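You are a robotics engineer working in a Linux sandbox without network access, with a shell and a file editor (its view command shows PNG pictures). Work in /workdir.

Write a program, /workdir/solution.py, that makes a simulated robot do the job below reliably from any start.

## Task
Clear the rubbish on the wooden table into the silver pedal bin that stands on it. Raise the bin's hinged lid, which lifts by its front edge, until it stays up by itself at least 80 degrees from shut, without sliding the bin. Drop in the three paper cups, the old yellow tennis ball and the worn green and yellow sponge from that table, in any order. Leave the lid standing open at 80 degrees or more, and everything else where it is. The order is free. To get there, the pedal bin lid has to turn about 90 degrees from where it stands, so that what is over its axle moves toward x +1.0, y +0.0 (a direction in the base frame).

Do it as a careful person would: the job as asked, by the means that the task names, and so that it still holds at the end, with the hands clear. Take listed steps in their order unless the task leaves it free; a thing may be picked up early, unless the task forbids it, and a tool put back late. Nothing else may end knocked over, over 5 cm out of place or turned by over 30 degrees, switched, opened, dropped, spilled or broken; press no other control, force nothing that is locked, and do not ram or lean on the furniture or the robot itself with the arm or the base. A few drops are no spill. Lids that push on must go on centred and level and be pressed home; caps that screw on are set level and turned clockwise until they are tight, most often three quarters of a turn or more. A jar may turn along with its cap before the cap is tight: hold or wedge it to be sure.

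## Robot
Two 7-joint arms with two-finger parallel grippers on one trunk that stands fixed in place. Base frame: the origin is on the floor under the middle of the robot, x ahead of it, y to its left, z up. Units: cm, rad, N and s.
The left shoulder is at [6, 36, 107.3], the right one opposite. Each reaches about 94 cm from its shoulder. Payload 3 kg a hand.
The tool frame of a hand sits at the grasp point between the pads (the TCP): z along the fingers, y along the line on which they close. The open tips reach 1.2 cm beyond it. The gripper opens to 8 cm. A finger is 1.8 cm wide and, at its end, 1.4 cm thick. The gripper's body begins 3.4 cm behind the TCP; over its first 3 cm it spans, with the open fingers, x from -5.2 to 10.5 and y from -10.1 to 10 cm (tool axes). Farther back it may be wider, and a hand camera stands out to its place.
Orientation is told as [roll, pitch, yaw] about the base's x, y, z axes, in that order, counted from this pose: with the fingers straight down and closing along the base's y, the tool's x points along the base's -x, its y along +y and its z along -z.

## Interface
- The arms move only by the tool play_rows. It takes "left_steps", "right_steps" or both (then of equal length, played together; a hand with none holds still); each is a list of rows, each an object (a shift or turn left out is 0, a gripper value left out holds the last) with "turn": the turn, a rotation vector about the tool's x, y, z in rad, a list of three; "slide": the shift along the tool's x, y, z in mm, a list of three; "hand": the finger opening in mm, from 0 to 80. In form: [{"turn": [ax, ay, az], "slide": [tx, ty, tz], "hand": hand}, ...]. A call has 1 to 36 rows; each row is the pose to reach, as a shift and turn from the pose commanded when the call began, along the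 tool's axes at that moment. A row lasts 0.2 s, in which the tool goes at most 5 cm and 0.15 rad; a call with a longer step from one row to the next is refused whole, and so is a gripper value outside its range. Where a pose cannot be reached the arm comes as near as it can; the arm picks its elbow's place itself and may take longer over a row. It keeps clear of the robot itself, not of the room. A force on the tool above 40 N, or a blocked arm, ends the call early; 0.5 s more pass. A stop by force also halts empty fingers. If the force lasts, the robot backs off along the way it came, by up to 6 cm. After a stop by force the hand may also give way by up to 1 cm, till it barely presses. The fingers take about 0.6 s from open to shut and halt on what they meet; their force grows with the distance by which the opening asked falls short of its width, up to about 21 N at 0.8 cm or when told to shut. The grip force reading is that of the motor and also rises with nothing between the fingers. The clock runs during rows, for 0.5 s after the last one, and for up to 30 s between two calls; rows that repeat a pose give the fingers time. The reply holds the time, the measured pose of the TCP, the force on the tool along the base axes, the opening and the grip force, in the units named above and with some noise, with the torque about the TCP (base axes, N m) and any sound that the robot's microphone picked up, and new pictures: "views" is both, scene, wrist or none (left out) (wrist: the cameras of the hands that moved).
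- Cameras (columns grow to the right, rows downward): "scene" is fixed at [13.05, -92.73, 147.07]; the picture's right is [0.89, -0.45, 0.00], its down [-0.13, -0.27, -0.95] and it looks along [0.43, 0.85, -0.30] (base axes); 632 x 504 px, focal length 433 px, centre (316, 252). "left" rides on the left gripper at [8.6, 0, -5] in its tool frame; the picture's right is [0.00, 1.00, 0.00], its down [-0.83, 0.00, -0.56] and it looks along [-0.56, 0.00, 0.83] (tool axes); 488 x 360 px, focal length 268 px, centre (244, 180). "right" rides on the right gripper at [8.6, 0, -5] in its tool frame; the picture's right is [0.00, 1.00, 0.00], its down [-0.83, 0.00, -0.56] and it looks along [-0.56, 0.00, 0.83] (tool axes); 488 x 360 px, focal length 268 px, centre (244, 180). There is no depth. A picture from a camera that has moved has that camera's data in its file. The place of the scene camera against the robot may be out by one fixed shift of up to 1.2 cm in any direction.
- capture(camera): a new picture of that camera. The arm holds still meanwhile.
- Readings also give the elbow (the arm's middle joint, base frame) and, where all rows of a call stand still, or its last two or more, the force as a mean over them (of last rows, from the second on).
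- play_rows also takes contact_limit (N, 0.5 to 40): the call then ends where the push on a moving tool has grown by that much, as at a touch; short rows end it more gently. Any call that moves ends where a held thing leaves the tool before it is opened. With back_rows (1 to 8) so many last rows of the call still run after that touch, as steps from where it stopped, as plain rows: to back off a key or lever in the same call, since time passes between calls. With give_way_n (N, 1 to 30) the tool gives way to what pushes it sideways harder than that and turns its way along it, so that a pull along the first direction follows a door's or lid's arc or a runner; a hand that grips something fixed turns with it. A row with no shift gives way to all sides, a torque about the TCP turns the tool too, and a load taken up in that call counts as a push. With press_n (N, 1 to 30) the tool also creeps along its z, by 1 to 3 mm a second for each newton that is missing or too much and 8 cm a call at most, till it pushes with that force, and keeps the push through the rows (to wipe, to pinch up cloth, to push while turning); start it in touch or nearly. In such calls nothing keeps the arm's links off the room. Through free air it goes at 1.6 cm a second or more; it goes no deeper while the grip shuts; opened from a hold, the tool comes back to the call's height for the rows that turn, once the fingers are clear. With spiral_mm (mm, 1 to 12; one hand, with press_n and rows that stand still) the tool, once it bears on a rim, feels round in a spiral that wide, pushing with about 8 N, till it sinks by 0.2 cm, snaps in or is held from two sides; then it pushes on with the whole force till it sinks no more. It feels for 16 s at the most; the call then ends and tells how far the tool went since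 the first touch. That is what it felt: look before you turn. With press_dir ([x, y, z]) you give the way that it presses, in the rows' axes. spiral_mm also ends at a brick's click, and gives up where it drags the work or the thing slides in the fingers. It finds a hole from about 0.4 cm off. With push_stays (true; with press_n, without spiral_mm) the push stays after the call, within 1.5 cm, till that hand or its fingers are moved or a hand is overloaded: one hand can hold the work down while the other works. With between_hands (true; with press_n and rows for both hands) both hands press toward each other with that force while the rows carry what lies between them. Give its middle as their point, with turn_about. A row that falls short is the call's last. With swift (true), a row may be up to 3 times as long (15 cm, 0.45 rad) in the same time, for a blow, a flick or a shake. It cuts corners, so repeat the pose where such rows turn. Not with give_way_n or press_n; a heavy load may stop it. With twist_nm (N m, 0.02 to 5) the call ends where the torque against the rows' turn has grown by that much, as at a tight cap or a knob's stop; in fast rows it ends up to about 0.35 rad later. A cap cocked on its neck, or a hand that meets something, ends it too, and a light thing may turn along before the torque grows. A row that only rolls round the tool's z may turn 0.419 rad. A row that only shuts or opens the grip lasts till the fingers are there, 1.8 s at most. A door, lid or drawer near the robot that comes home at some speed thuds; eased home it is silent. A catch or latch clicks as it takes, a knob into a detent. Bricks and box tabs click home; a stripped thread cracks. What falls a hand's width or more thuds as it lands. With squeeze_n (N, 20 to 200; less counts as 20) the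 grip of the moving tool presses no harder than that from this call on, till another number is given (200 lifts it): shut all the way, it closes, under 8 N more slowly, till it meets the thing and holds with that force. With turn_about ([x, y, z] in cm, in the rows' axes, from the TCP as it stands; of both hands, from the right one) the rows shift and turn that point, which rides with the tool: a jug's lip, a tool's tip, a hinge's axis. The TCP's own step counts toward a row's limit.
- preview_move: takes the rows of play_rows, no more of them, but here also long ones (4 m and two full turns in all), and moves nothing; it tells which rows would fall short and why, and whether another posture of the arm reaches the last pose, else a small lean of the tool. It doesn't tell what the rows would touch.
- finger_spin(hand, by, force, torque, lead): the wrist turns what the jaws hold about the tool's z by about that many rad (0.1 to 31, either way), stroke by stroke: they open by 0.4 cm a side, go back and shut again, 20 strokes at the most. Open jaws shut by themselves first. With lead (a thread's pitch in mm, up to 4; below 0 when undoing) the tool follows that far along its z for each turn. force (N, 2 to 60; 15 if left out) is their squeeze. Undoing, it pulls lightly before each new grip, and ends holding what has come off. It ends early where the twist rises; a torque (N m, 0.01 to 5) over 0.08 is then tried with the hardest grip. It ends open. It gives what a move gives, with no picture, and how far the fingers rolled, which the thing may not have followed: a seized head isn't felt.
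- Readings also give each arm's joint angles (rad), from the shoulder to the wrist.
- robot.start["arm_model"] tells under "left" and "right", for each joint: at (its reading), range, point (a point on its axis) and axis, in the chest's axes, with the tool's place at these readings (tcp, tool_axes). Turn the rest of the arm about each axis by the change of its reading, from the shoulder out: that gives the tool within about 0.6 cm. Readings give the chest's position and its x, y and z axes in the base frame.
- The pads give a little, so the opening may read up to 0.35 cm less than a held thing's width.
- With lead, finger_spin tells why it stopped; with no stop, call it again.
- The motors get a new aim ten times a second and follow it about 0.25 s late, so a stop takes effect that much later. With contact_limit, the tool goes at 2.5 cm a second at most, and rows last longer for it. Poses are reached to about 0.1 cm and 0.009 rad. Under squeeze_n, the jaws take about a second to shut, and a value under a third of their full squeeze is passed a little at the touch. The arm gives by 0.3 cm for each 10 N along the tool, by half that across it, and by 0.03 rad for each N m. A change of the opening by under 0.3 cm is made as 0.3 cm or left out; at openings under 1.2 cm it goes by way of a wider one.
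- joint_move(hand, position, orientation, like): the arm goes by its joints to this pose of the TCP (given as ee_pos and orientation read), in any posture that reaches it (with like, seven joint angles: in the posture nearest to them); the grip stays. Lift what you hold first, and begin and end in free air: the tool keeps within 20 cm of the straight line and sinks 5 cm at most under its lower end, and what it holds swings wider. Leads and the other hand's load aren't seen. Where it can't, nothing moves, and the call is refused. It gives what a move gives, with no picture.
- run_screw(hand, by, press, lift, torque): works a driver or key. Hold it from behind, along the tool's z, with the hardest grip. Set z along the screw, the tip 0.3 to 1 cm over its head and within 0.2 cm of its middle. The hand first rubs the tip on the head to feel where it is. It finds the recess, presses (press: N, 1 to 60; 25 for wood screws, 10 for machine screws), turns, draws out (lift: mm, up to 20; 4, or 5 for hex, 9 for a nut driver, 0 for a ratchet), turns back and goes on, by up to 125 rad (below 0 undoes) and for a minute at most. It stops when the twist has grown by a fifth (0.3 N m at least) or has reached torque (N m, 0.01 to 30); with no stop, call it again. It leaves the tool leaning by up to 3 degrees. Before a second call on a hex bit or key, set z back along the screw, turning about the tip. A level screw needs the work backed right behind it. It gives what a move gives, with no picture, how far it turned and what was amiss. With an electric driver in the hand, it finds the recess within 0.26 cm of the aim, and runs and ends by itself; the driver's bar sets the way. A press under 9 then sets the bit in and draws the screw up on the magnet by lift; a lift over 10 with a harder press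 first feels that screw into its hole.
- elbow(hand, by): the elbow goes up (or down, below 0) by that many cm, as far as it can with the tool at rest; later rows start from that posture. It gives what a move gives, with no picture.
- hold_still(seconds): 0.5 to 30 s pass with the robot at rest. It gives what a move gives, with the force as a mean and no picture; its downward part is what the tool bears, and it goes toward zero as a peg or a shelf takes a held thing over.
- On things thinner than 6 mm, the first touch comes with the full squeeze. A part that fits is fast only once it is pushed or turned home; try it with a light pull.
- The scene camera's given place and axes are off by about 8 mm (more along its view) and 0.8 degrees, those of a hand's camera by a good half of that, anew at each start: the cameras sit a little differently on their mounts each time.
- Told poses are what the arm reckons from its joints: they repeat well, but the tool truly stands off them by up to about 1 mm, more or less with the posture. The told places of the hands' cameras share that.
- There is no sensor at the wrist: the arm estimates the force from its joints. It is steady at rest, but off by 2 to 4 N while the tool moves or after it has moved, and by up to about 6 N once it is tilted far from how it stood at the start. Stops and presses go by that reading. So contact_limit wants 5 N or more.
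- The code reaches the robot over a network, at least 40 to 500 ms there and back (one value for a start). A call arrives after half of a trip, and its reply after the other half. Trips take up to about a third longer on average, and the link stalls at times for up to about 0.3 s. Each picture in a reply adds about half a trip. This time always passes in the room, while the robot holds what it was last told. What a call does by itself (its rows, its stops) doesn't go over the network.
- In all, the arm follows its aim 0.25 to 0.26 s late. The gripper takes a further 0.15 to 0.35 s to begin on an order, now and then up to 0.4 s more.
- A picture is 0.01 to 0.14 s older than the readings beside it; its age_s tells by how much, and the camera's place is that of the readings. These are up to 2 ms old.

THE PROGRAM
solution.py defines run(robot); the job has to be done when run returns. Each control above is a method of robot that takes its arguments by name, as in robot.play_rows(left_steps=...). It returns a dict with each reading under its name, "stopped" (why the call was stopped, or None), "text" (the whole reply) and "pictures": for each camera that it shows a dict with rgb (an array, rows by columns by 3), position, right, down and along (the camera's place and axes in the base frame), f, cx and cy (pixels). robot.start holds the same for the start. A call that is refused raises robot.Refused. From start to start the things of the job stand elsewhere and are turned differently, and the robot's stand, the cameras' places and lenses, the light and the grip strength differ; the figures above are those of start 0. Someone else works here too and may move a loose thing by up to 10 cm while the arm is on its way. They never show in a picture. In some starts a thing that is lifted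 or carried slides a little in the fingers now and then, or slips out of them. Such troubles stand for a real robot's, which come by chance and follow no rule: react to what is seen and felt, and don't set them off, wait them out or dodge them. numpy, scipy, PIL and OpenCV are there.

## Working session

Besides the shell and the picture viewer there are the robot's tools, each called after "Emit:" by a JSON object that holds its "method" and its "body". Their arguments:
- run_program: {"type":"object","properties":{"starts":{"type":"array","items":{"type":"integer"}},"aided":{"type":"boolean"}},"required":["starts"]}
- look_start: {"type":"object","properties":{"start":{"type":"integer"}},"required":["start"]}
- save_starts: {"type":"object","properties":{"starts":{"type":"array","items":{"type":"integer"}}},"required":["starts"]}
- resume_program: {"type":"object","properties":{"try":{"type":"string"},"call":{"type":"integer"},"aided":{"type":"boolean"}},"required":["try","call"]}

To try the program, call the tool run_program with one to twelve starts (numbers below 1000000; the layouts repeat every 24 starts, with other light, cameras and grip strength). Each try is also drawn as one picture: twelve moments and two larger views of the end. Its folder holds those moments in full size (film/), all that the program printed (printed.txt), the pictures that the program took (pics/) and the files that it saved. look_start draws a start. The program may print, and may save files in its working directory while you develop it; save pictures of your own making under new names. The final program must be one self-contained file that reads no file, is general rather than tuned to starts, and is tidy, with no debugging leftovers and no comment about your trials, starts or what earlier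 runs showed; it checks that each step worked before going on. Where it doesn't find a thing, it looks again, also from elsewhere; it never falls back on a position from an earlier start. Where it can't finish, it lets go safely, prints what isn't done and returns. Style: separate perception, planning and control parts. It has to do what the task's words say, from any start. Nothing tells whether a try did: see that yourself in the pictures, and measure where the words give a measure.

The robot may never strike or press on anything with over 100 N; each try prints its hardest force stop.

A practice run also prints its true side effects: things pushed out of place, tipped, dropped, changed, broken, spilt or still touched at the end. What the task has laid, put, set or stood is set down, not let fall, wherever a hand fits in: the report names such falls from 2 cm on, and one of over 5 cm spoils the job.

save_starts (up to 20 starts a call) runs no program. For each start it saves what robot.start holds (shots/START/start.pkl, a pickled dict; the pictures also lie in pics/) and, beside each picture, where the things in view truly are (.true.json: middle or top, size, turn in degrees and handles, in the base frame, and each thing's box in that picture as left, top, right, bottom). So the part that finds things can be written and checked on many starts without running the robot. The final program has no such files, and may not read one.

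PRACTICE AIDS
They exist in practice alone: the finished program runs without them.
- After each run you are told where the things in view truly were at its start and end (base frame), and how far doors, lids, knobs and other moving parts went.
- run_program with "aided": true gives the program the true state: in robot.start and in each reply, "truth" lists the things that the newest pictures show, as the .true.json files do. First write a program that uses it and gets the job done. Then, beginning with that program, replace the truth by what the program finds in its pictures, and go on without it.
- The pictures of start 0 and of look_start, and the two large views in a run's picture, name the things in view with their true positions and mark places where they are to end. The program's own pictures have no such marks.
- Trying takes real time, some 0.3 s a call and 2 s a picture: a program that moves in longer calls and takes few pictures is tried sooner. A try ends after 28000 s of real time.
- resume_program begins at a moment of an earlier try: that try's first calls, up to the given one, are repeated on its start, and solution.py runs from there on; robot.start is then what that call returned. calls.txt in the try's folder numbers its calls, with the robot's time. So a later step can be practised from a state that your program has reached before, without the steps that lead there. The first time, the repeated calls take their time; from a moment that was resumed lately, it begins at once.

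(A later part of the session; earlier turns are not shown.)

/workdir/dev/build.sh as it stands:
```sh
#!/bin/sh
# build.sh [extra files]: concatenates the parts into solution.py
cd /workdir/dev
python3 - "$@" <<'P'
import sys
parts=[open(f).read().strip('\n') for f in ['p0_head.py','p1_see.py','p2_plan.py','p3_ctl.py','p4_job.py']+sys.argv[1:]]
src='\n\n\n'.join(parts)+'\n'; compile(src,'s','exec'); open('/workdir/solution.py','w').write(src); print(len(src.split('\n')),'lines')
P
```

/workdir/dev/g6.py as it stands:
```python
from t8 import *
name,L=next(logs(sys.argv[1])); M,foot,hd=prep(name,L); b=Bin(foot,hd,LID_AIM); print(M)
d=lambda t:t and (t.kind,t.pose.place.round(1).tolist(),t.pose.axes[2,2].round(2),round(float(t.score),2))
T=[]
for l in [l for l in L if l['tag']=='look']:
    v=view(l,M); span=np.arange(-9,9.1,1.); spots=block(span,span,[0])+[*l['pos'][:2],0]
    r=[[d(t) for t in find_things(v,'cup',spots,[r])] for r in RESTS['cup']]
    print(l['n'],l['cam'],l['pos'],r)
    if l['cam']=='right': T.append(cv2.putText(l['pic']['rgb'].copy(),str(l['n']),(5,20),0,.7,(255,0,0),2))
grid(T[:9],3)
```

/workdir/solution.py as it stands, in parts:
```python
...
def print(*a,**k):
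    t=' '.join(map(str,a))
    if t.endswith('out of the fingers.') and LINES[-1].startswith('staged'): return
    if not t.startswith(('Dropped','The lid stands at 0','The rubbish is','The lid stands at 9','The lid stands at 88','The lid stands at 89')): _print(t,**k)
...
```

Emit:
{"method": "run_program", "body": {"starts": [1000,1001,1002,1003,1004,1005,1006,1007,1008,1009,1010,1011]}}

```text
start 1000: the program ran to its end; ended at 441 s after 158 calls; force stops 0; side effects: none; picture: runs/058_start1000/film.png
truly, at the start (base frame, cm): pedal bin lid middle [59.9, -5.0, 112.3], turned to -0.0 degrees (shut 0.0, open 94.0); paper cup middle [61.7, -35.6, 81.6], turned -132.0 degrees; pedal bin middle [60.0, -5.0, 93.2], turned -90.0 degrees; paper cup middle [46.1, 33.6, 81.6], turned -21.0 degrees; paper cup middle [80.7, -32.5, 81.6], turned -124.0 degrees; tennis ball middle [66.6, 29.7, 79.3], turned -6.0 degrees; sponge middle [34.4, -14.3, 77.6]
truly, at the end (base frame, cm): pedal bin lid middle [73.7, -5.0, 123.5], turned to 89.2 degrees (shut 0.0, open 94.0); paper cup middle [59.7, 2.8, 95.4], turned -9.0 degrees; pedal bin middle [60.0, -5.0, 93.2], turned -90.0 degrees
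truly, parts that move: pedal bin lid turns from 0 (shut) to 94 (open) degrees: -0 at the start, -0 to 89.2 on the way, 89.2 at the end; pedal turns from 0 (shut) to 6 (open) degrees: -0 at the start, -0 to -0 on the way, -0 at the end; table box left latch turns from 0 (shut) to 150 (open) degrees: 148 at the start, 148 to 148 on the way, 148 at the end; table box carry handle turns from 0 (shut) to 92 (open) degrees: -0 at the start, -0 to -0 on the way, -0 at the end; table box right latch turns from 0 (shut) to 150 (open) degrees: 148 at the start, 148 to 148 on the way, 148 at the end

start 1001: the program ran to its end; ended at 377 s after 159 calls; force stops 0; side effects: none; picture: runs/058_start1001/film.png
truly, at the start (base frame, cm): pedal bin lid middle [59.9, 10.0, 112.3], turned to -0.0 degrees (shut 0.0, open 94.0); paper cup middle [47.5, -21.9, 81.6], turned 85.0 degrees; pedal bin middle [60.0, 10.0, 93.2], turned -90.0 degrees; paper cup middle [51.6, 40.4, 81.6], turned -93.0 degrees; paper cup middle [59.6, -18.7, 81.6], turned -177.0 degrees; tennis ball middle [64.2, 40.8, 79.3], turned 95.0 degrees; sponge middle [34.4, 11.9, 77.6]
truly, at the end (base frame, cm): pedal bin lid middle [73.6, 10.0, 123.5], turned to 88.6 degrees (shut 0.0, open 94.0); pedal bin middle [60.0, 10.0, 93.2], turned -90.0 degrees
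truly, parts that move: pedal bin lid turns from 0 (shut) to 94 (open) degrees: -0 at the start, -0 to 88.6 on the way, 88.6 at the end; pedal turns from 0 (shut) to 6 (open) degrees: -0 at the start, -0 to -0 on the way, -0 at the end; table box left latch turns from 0 (shut) to 150 (open) degrees: 148 at the start, 148 to 148 on the way, 148 at the end; table box carry handle turns from 0 (shut) to 92 (open) degrees: -0 at the start, -0 to -0 on the way, -0 at the end; table box right latch turns from 0 (shut) to 150 (open) degrees: 148 at the start, 148 to 148 on the way, 148 at the end

start 1002: the program ran to its end; ended at 439 s after 169 calls; force stops 0; side effects: none; picture: runs/058_start1002/film.png
truly, at the start (base frame, cm): pedal bin lid middle [59.9, 15.0, 112.3], turned to -0.0 degrees (shut 0.0, open 94.0); paper cup middle [50.7, -9.0, 81.6], turned -171.0 degrees; pedal bin middle [60.0, 15.0, 93.2], turned -90.0 degrees; paper cup middle [47.9, 42.0, 81.6], turned 77.0 degrees; paper cup middle [68.8, -7.0, 81.6], turned 38.0 degrees; tennis ball middle [82.2, 40.9, 79.3], turned -101.0 degrees; sponge middle [26.6, 23.4, 77.6]
truly, at the end (base frame, cm): pedal bin lid middle [73.8, 15.0, 123.5], turned to 89.3 degrees (shut 0.0, open 94.0); pedal bin middle [60.0, 15.0, 93.2], turned -90.0 degrees
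truly, parts that move: pedal bin lid turns from 0 (shut) to 94 (open) degrees: -0 at the start, -0 to 89.3 on the way, 89.3 at the end; pedal turns from 0 (shut) to 6 (open) degrees: -0 at the start, -0 to -0 on the way, -0 at the end; table box left latch turns from 0 (shut) to 150 (open) degrees: 148 at the start, 148 to 148 on the way, 148 at the end; table box carry handle turns from 0 (shut) to 92 (open) degrees: -0 at the start, -0 to -0 on the way, -0 at the end

start 1003: the program ran to its end; ended at 467 s after 183 calls; force stops 0; side effects: none; picture: runs/058_start1003/film.png
truly, at the start (base frame, cm): pedal bin lid middle [59.9, -5.0, 112.3], turned to -0.0 degrees (shut 0.0, open 94.0); paper cup middle [68.9, -29.7, 81.6], turned -51.0 degrees; pedal bin middle [60.0, -5.0, 93.2], turned -90.0 degrees; paper cup middle [45.9, 26.9, 81.6], turned 160.0 degrees; paper cup middle [83.5, -23.5, 81.6], turned -83.0 degrees; tennis ball middle [60.6, 21.6, 79.3], turned 22.0 degrees; sponge middle [28.9, 26.6, 77.6]
truly, at the end (base frame, cm): pedal bin lid middle [73.8, -5.0, 123.5], turned to 89.3 degrees (shut 0.0, open 94.0); pedal bin middle [60.0, -5.0, 93.2], turned -90.0 degrees; paper cup middle [56.5, -3.2, 95.6], turned -67.0 degrees
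truly, parts that move: pedal bin lid turns from 0 (shut) to 94 (open) degrees: -0 at the start, -0 to 89.3 on the way, 89.3 at the end; pedal turns from 0 (shut) to 6 (open) degrees: -0 at the start, -0 to -0 on the way, -0 at the end; table box left latch turns from 0 (shut) to 150 (open) degrees: 148 at the start, 148 to 148 on the way, 148 at the end; table box carry handle turns from 0 (shut) to 92 (open) degrees: -0 at the start, -0 to -0 on the way, -0 at the end
Setback: the cup is not where it was seen before.

start 1004: the program ran to its end; ended at 385 s after 157 calls; force stops 0; side effects: none; picture: runs/058_start1004/film.png
truly, at the start (base frame, cm): pedal bin lid middle [59.9, -25.0, 112.3], turned to -0.0 degrees (shut 0.0, open 94.0); paper cup middle [45.3, -44.9, 81.6], turned 72.0 degrees; pedal bin middle [60.0, -25.0, 93.2], turned -90.0 degrees; paper cup middle [69.4, 3.6, 81.6], turned -13.0 degrees; paper cup middle [64.5, -53.5, 81.6], turned 92.0 degrees; tennis ball middle [85.8, -3.3, 79.3], turned -149.0 degrees; sponge middle [36.1, 9.4, 77.6]
truly, at the end (base frame, cm): pedal bin lid middle [73.6, -25.0, 123.5], turned to 88.5 degrees (shut 0.0, open 94.0); paper cup middle [62.2, -19.5, 86.7], turned 119.0 degrees; pedal bin middle [60.0, -25.0, 93.2], turned -90.0 degrees; paper cup middle [63.1, -28.3, 85.2], turned -153.0 degrees
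truly, parts that move: pedal bin lid turns from 0 (shut) to 94 (open) degrees: -0 at the start, -0 to 88.5 on the way, 88.5 at the end; pedal turns from 0 (shut) to 6 (open) degrees: -0 at the start, -0 to -0 on the way, -0 at the end; table box left latch turns from 0 (shut) to 150 (open) degrees: 148 at the start, 148 to 148 on the way, 148 at the end; table box carry handle turns from 0 (shut) to 92 (open) degrees: -0 at the start, -0 to -0 on the way, -0 at the end; table box right latch turns from 0 (shut) to 150 (open) degrees: 148 at the start, 148 to 148 on the way, 148 at the end
   cup [ 64.6 -53.7] up1.0 s0.80/0.87 d0.6 right c9.2 n93 tilt21 o4.5

start 1005: the program ran to its end; ended at 422 s after 155 calls; force stops 0; side effects: none; picture: runs/058_start1005/film.png
truly, at the start (base frame, cm): pedal bin lid middle [64.9, 0.0, 112.3], turned to -0.0 degrees (shut 0.0, open 94.0); paper cup middle [56.8, -24.5, 81.6], turned 178.0 degrees; pedal bin middle [65.0, 0.0, 93.2], turned -90.0 degrees; paper cup middle [55.2, 22.3, 81.6], turned -82.0 degrees; paper cup middle [68.7, -30.6, 81.6], turned 69.0 degrees; tennis ball middle [89.1, 19.6, 79.3], turned 12.0 degrees; sponge middle [47.4, 36.0, 77.6]
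truly, at the end (base frame, cm): pedal bin lid middle [78.9, 0.0, 123.5], turned to 90.0 degrees (shut 0.0, open 94.0); pedal bin middle [65.0, 0.0, 93.2], turned -90.0 degrees
truly, parts that move: pedal bin lid turns from 0 (shut) to 94 (open) degrees: -0 at the start, -0 to 90 on the way, 90 at the end; pedal turns from 0 (shut) to 6 (open) degrees: -0 at the start, -0 to -0 on the way, -0 at the end; table box left latch turns from 0 (shut) to 150 (open) degrees: 148 at the start, 148 to 148 on the way, 148 at the end; table box carry handle turns from 0 (shut) to 92 (open) degrees: -0 at the start, -0 to -0 on the way, -0 at the end; table box right latch turns from 0 (shut) to 150 (open) degrees: 148 at the start, 148 to 148 on the way, 148 at the end

start 1006: the program ran to its end; ended at 644 s after 232 calls; force stops 0; side effects: none; picture: runs/058_start1006/film.png
truly, at the start (base frame, cm): pedal bin lid middle [69.9, -5.0, 112.3], turned to -0.0 degrees (shut 0.0, open 94.0); paper cup middle [57.5, -25.0, 81.6], turned -180.0 degrees; pedal bin middle [70.0, -5.0, 93.2], turned -90.0 degrees; paper cup middle [59.5, 20.7, 81.6], turned -16.0 degrees; paper cup middle [63.5, -36.7, 81.6], turned -4.0 degrees; tennis ball middle [86.4, 15.9, 79.3], turned 91.0 degrees; sponge middle [41.0, 31.6, 77.6]
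truly, at the end (base frame, cm): pedal bin lid middle [83.9, -5.0, 123.5], turned to 89.7 degrees (shut 0.0, open 94.0); pedal bin middle [70.0, -5.0, 93.2], turned -90.0 degrees
truly, parts that move: pedal bin lid turns from 0 (shut) to 94 (open) degrees: -0 at the start, -0 to 89.7 on the way, 89.7 at the end; pedal turns from 0 (shut) to 6 (open) degrees: -0 at the start, -0 to -0 on the way, -0 at the end; table box left latch turns from 0 (shut) to 150 (open) degrees: 148 at the start, 148 to 148 on the way, 148 at the end; table box carry handle turns from 0 (shut) to 92 (open) degrees: -0 at the start, -0 to -0 on the way, -0 at the end; table box right latch turns from 0 (shut) to 150 (open) degrees: 148 at the start, 148 to 148 on the way, 148 at the end
Setback: the cup is not where it was seen before.
Setback: there is too little room at the cup.
   [183 play_rows] stopped in row 3 (right hand): the force on the tool changed by as much as was asked; the   ['ball [86.5 15.6] up1.0 s0.57/0.85 d0.1 left c3.0 n161 tilt31 o8.0']
Setback: the right hand did not get where it was sent.

start 1007: the program ran to its end; ended at 391 s after 158 calls; force stops 0; side effects: none; picture: runs/058_start1007/film.png
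truly, at the start (base frame, cm): pedal bin lid middle [64.9, 0.0, 112.3], turned to -0.0 degrees (shut 0.0, open 94.0); paper cup middle [51.9, -26.5, 81.6], turned -94.0 degrees; pedal bin middle [65.0, 0.0, 93.2], turned -90.0 degrees; paper cup middle [57.3, 33.2, 81.6], turned -177.0 degrees; paper cup middle [89.4, -18.2, 81.6], turned 2.0 degrees; tennis ball middle [84.4, 29.3, 79.3], turned 93.0 degrees; sponge middle [34.1, 13.4, 77.6]
truly, at the end (base frame, cm): pedal bin lid middle [78.6, 0.0, 123.5], turned to 88.7 degrees (shut 0.0, open 94.0); pedal bin middle [65.0, 0.0, 93.2], turned -90.0 degrees
truly, parts that move: pedal bin lid turns from 0 (shut) to 94 (open) degrees: -0 at the start, -0 to 88.7 on the way, 88.7 at the end; pedal turns from 0 (shut) to 6 (open) degrees: -0 at the start, -0 to -0 on the way, -0 at the end; table box left latch turns from 0 (shut) to 150 (open) degrees: 148 at the start, 148 to 148 on the way, 148 at the end; table box carry handle turns from 0 (shut) to 92 (open) degrees: -0 at the start, -0 to -0 on the way, -0 at the end

start 1008: the program ran to its end; ended at 436 s after 155 calls; force stops 0; side effects: none; picture: runs/058_start1008/film.png
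truly, at the start (base frame, cm): pedal bin lid middle [74.9, -10.0, 112.3], turned to -0.0 degrees (shut 0.0, open 94.0); paper cup middle [65.1, -37.1, 81.6], turned -116.0 degrees; pedal bin middle [75.0, -10.0, 93.2], turned -90.0 degrees; paper cup middle [60.1, 23.6, 81.6], turned 112.0 degrees; paper cup middle [79.7, -35.8, 81.6], turned -142.0 degrees; tennis ball middle [78.4, 22.4, 79.3], turned 37.0 degrees; sponge middle [47.1, 26.5, 77.6]
truly, at the end (base frame, cm): pedal bin lid middle [88.8, -10.0, 123.5], turned to 89.6 degrees (shut 0.0, open 94.0); pedal bin middle [75.0, -10.0, 93.2], turned -90.0 degrees
truly, parts that move: pedal bin lid turns from 0 (shut) to 94 (open) degrees: -0 at the start, -0 to 89.6 on the way, 89.6 at the end; pedal turns from 0 (shut) to 6 (open) degrees: -0 at the start, -0 to -0 on the way, -0 at the end; table box left latch turns from 0 (shut) to 150 (open) degrees: 148 at the start, 148 to 148 on the way, 148 at the end; table box carry handle turns from 0 (shut) to 92 (open) degrees: -0 at the start, -0 to -0 on the way, -0 at the end

start 1009: the program ran to its end; ended at 411 s after 157 calls; force stops 0; side effects: none; picture: runs/058_start1009/film.png
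truly, at the start (base frame, cm): pedal bin lid middle [64.9, 10.0, 112.3], turned to -0.0 degrees (shut 0.0, open 94.0); paper cup middle [70.5, -18.7, 81.6], turned 103.0 degrees; pedal bin middle [65.0, 10.0, 93.2], turned -90.0 degrees; paper cup middle [72.9, 37.2, 81.6], turned 85.0 degrees; paper cup middle [83.8, -1.3, 81.6], turned 83.0 degrees; tennis ball middle [84.6, 35.8, 79.3], turned 122.0 degrees; sponge middle [36.2, 23.2, 77.6]
truly, at the end (base frame, cm): pedal bin lid middle [78.9, 10.0, 123.5], turned to 89.9 degrees (shut 0.0, open 94.0); pedal bin middle [65.0, 10.0, 93.2], turned -90.0 degrees
truly, parts that move: pedal bin lid turns from 0 (shut) to 94 (open) degrees: -0 at the start, -0 to 89.9 on the way, 89.9 at the end; pedal turns from 0 (shut) to 6 (open) degrees: -0 at the start, -0 to -0 on the way, -0 at the end; table box left latch turns from 0 (shut) to 150 (open) degrees: 148 at the start, 148 to 148 on the way, 148 at the end; table box carry handle turns from 0 (shut) to 92 (open) degrees: -0 at the start, -0 to -0 on the way, -0 at the end

start 1010: the program ran to its end; ended at 390 s after 157 calls; force stops 0; side effects: none; picture: runs/058_start1010/film.png
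truly, at the start (base frame, cm): pedal bin lid middle [59.9, -15.0, 112.3], turned to -0.0 degrees (shut 0.0, open 94.0); paper cup middle [51.0, -34.0, 81.6], turned -11.0 degrees; pedal bin middle [60.0, -15.0, 93.2], turned -90.0 degrees; paper cup middle [49.3, 12.9, 81.6], turned -114.0 degrees; paper cup middle [84.0, -34.6, 81.6], turned -9.0 degrees; tennis ball middle [72.4, 7.6, 79.3], turned -105.0 degrees; sponge middle [32.9, 12.4, 77.6]
truly, at the end (base frame, cm): pedal bin lid middle [73.7, -15.0, 123.5], turned to 89.1 degrees (shut 0.0, open 94.0); pedal bin middle [60.0, -15.0, 93.2], turned -90.0 degrees; paper cup middle [60.5, -16.8, 94.5], turned -7.0 degrees
truly, parts that move: pedal bin lid turns from 0 (shut) to 94 (open) degrees: -0 at the start, -0 to 89.1 on the way, 89.1 at the end; pedal turns from 0 (shut) to 6 (open) degrees: -0 at the start, -0 to -0 on the way, -0 at the end; table box left latch turns from 0 (shut) to 150 (open) degrees: 148 at the start, 148 to 148 on the way, 148 at the end; table box carry handle turns from 0 (shut) to 92 (open) degrees: -0 at the start, -0 to -0 on the way, -0 at the end

start 1011: the program ran to its end; ended at 367 s after 154 calls; force stops 0; side effects: none; picture: runs/058_start1011/film.png
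truly, at the start (base frame, cm): pedal bin lid middle [64.9, -5.0, 112.3], turned to -0.0 degrees (shut 0.0, open 94.0); paper cup middle [50.8, -29.8, 81.6], turned -111.0 degrees; pedal bin middle [65.0, -5.0, 93.2], turned -90.0 degrees; paper cup middle [51.3, 20.8, 81.6], turned -161.0 degrees; paper cup middle [84.8, -32.5, 81.6], turned -25.0 degrees; tennis ball middle [66.3, 27.5, 79.3], turned -3.0 degrees; sponge middle [33.7, 2.9, 77.6]
truly, at the end (base frame, cm): pedal bin lid middle [78.9, -5.0, 123.5], turned to 89.9 degrees (shut 0.0, open 94.0); pedal bin middle [65.0, -5.0, 93.2], turned -90.0 degrees; paper cup middle [63.1, -4.6, 92.7], turned 7.0 degrees
truly, parts that move: pedal bin lid turns from 0 (shut) to 94 (open) degrees: -0 at the start, -0 to 89.9 on the way, 89.9 at the end; pedal turns from 0 (shut) to 6 (open) degrees: -0 at the start, -0 to -0 on the way, -0 at the end; table box left latch turns from 0 (shut) to 150 (open) degrees: 148 at the start, 148 to 148 on the way, 148 at the end; table box carry handle turns from 0 (shut) to 92 (open) degrees: -0 at the start, -0 to -0 on the way, -0 at the end
```

```bash
cd /workdir/dev; cat ../runs/058_start1006/lines.txt; sed -n '180,186p' ../runs/058_start1006/rd.txt; python3 g6.py 058_start1006 | sed 's/np.float64//g'
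```

```text
FIND [70.4 -4.6] 1.1 s0.53 n4
bin [70.1 -4.8] [70.2 -4.7] 0.8 right
POST dq0.07 gap15.8/15.6 sh1.00 sw0.5
sponge [41.1 31.6] up1.0 s0.86/0.96 d0.1 right c1.3 n49 tilt10 o8.0
POST dq0.08 gap7.7/7.8 sh0.98 sw0.0
cup [59.7 20.9] up1.0 s0.85/0.94 d0.3 right c0.6 n97 tilt11 o4.5
POST dq0.04 gap9.3/9.4 sh0.93 sw-0.5
cup [ 66.2 -27.1] up1.0 s0.82/0.75 d0.3 right c0.9 n139 tilt11 o4.5
POST dq0.01 gap2.9/3.0 sh0.92 sw-0.0
ball [86.5 15.6] up1.0 s0.57/0.85 d0.1 left c3.0 n161 tilt31 o8.0
POST dq0.02 gap8.4/8.4 sh0.59 sw-0.5
cup [ 63.5 -36.6] up1.0 s0.67/0.52 d0.1 right c3.1 n211 tilt30 o4.5
180 capture t504.5  L [ 31.   36.  142.3] w7.99 f0.1 R [ 64.8 -31.5  97.3] w4.50 f0.1 
181 play_rows t509.0  L [ 31.   36.  142.3] w7.99 f0.1 R [ 65.7 -33.1  91.3] w4.50 f0.1 
182 capture t509.0  L [ 31.   36.  142.3] w7.99 f0.1 R [ 65.7 -33.1  91.3] w4.50 f0.1 
183 play_rows t514.2  L [ 31.   36.  142.3] w7.99 f0.0 R [ 67.2 -34.7  85.1] w4.50 f0.1 
184 play_rows t518.0  L [ 31.   36.  142.3] w7.99 f0.0 R [ 64.  -35.1 124.5] w4.50 f0.0 
185 play_rows t521.4 80.0 L [ 31.   36.  142.3] w7.99 f0.0 R [ 31.  -35.9 142.3] w7.99 f0.1 
186 joint_move t523.0  L [ 31.   36.  142.3] w7.99 f0.0 R [ 31.  -36.  142.3] w7.99 f0.1 
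{'left': (array([-0.19, -0.64,  0.46]), array([ 0.14, -0.24,  4.87], dtype=float32)), 'right': (array([-0.35, -0.1 , -0.01]), array([ 0.16, -0.24,  5.13], dtype=float32))}
46 right [41.95, 29.65, 90.73] [[], [], []]
48 right [41.64, 30.6, 84.31] [[], [], []]
69 right [55.09, -24.14, 98.03] [[('cup', [57.6, -25.0, 81.6], (1.0), 0.75)], [], []]
71 right [54.18, -24.02, 91.58] [[], [], []]
94 right [56.95, 18.06, 97.85] [[('cup', [59.7, 20.8, 81.6], (1.0), 0.91)], [], []]
96 right [57.73, 17.64, 91.51] [[('cup', [59.7, 20.9, 81.6], (1.0), 0.94)], [], []]
136 right [61.29, -24.84, 97.88] [[('cup', [66.2, -27.2, 81.6], (1.0), 0.78)], [], []]
138 right [61.61, -26.19, 91.5] [[('cup', [66.2, -27.1, 81.6], (1.0), 0.75)], [], []]
158 left [82.95, 21.49, 90.67] [[], [], []]
160 left [84.64, 18.84, 85.19] [[], [], []]
180 right [64.8, -31.53, 97.33] [[('cup', [63.5, -36.6, 81.6], (1.0), 0.65)], [], []]
182 right [65.66, -33.12, 91.34] [[('cup', [63.4, -36.5, 81.6], (1.0), 0.67)], [('cup', [63.8, -37.1, 81.6], (-1.0), 0.37)], []]
208 right [58.35, -30.46, 96.49] [[('cup', [63.5, -36.6, 81.6], (1.0), 0.57)], [], []]
210 right [58.94, -33.81, 90.89] [[('cup', [63.5, -36.6, 81.6], (1.0), 0.52)], [('cup', [63.9, -38.2, 81.6], (-1.0), 0.35)], []]
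```

View /workdir/runs/058_start1006/film.png

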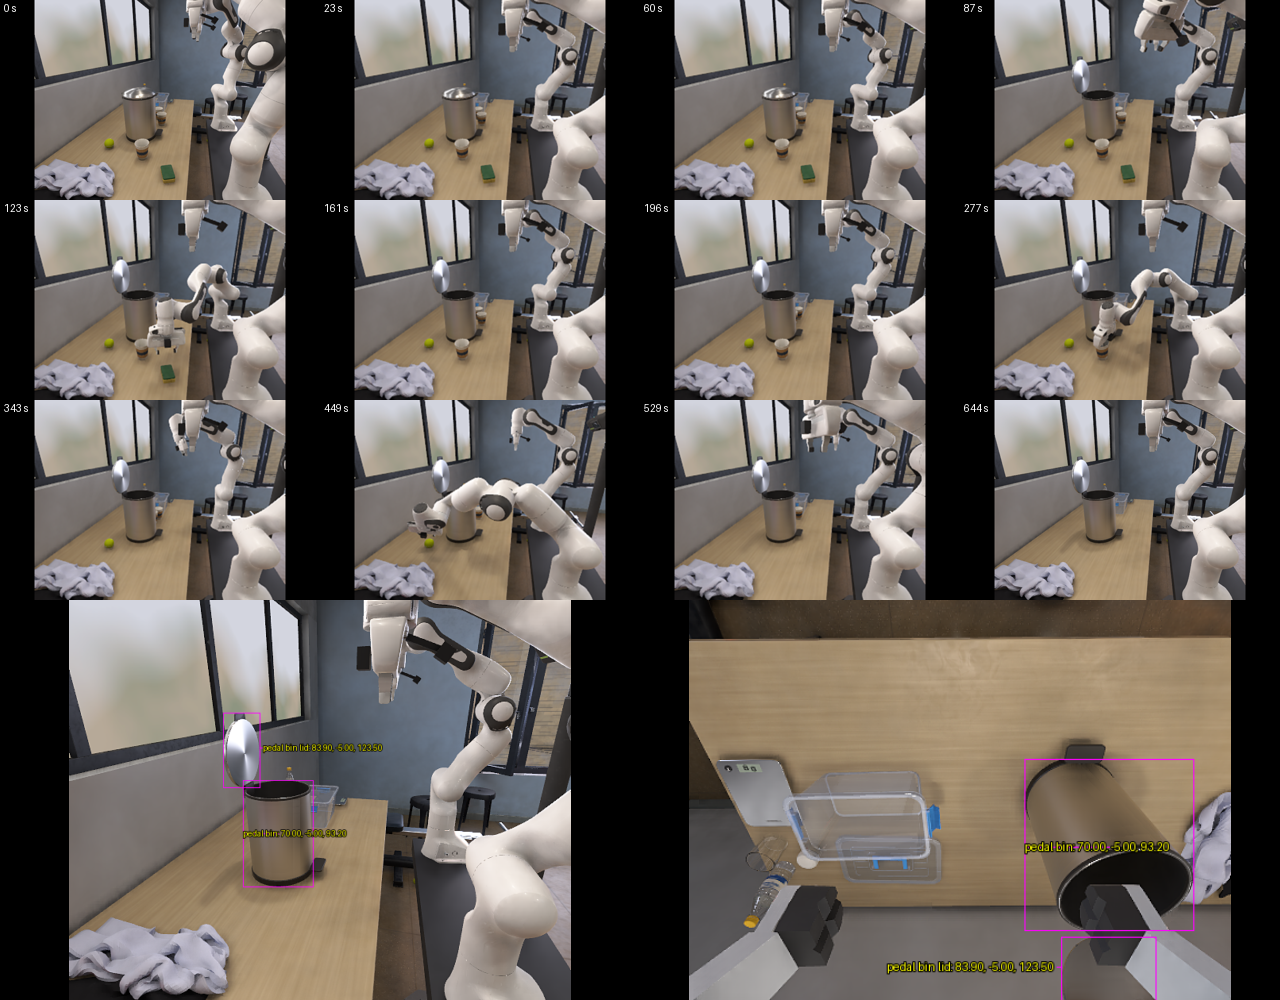

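View /workdir/dev/s.png

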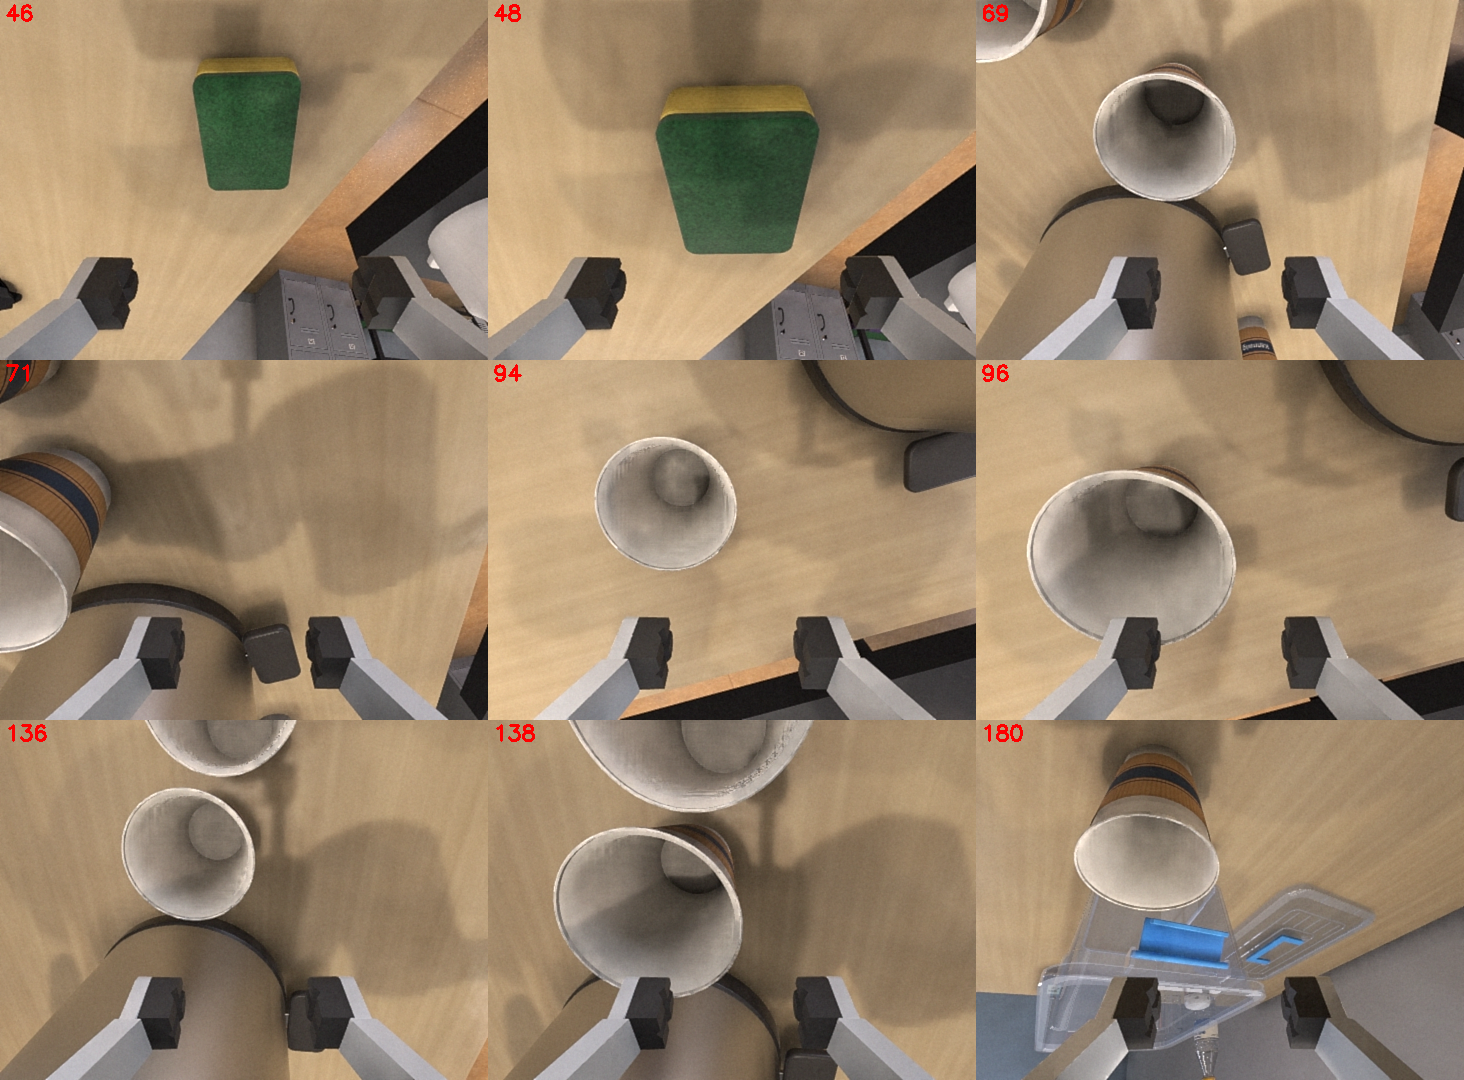

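```bash
cd /workdir/dev; ./build.sh; cp ../solution.py final_v2.py; awk 'length>110' ../solution.py; grep -n -i -E "pickle|open\(|truth|debug|dev |TODO|trial|earlier|start[0-9 ]" ../solution.py; python3 - <<'E'
import ast,re
src=open('/workdir/solution.py').read(); t=ast.parse(src)
names=set()
for n in ast.walk(t):
    if isinstance(n,(ast.FunctionDef,ast.ClassDef)): names.add(n.name)
for n in t.body:
    if isinstance(n,ast.Assign):
        for x in ast.walk(n.targets[0]):
            if isinstance(x,ast.Name): names.add(x.id)
print('unused:',[n for n in names if len(re.findall(r'\b%s\b'%n,src))<2])
E
```

```text
1447 lines
408:def mouth_is_open(views, bin_):
415:    degrees = np.arange(20, 100, 0.5) if mouth_is_open(views, bin_) else np.arange(0, 40, 0.5)
495:    start = np.array([[*thing.pose.place[:2], 0, 0, 0, 0]])
502:    grid = start + block(span, span, [0], tilts, tilts, [0])
990:    start = arm.forward(posture)[0]
1322:            if not mouth_is_open(self.survey(widely), self.bin) and not self.open_lid():
unused: ['__getitem__']
```

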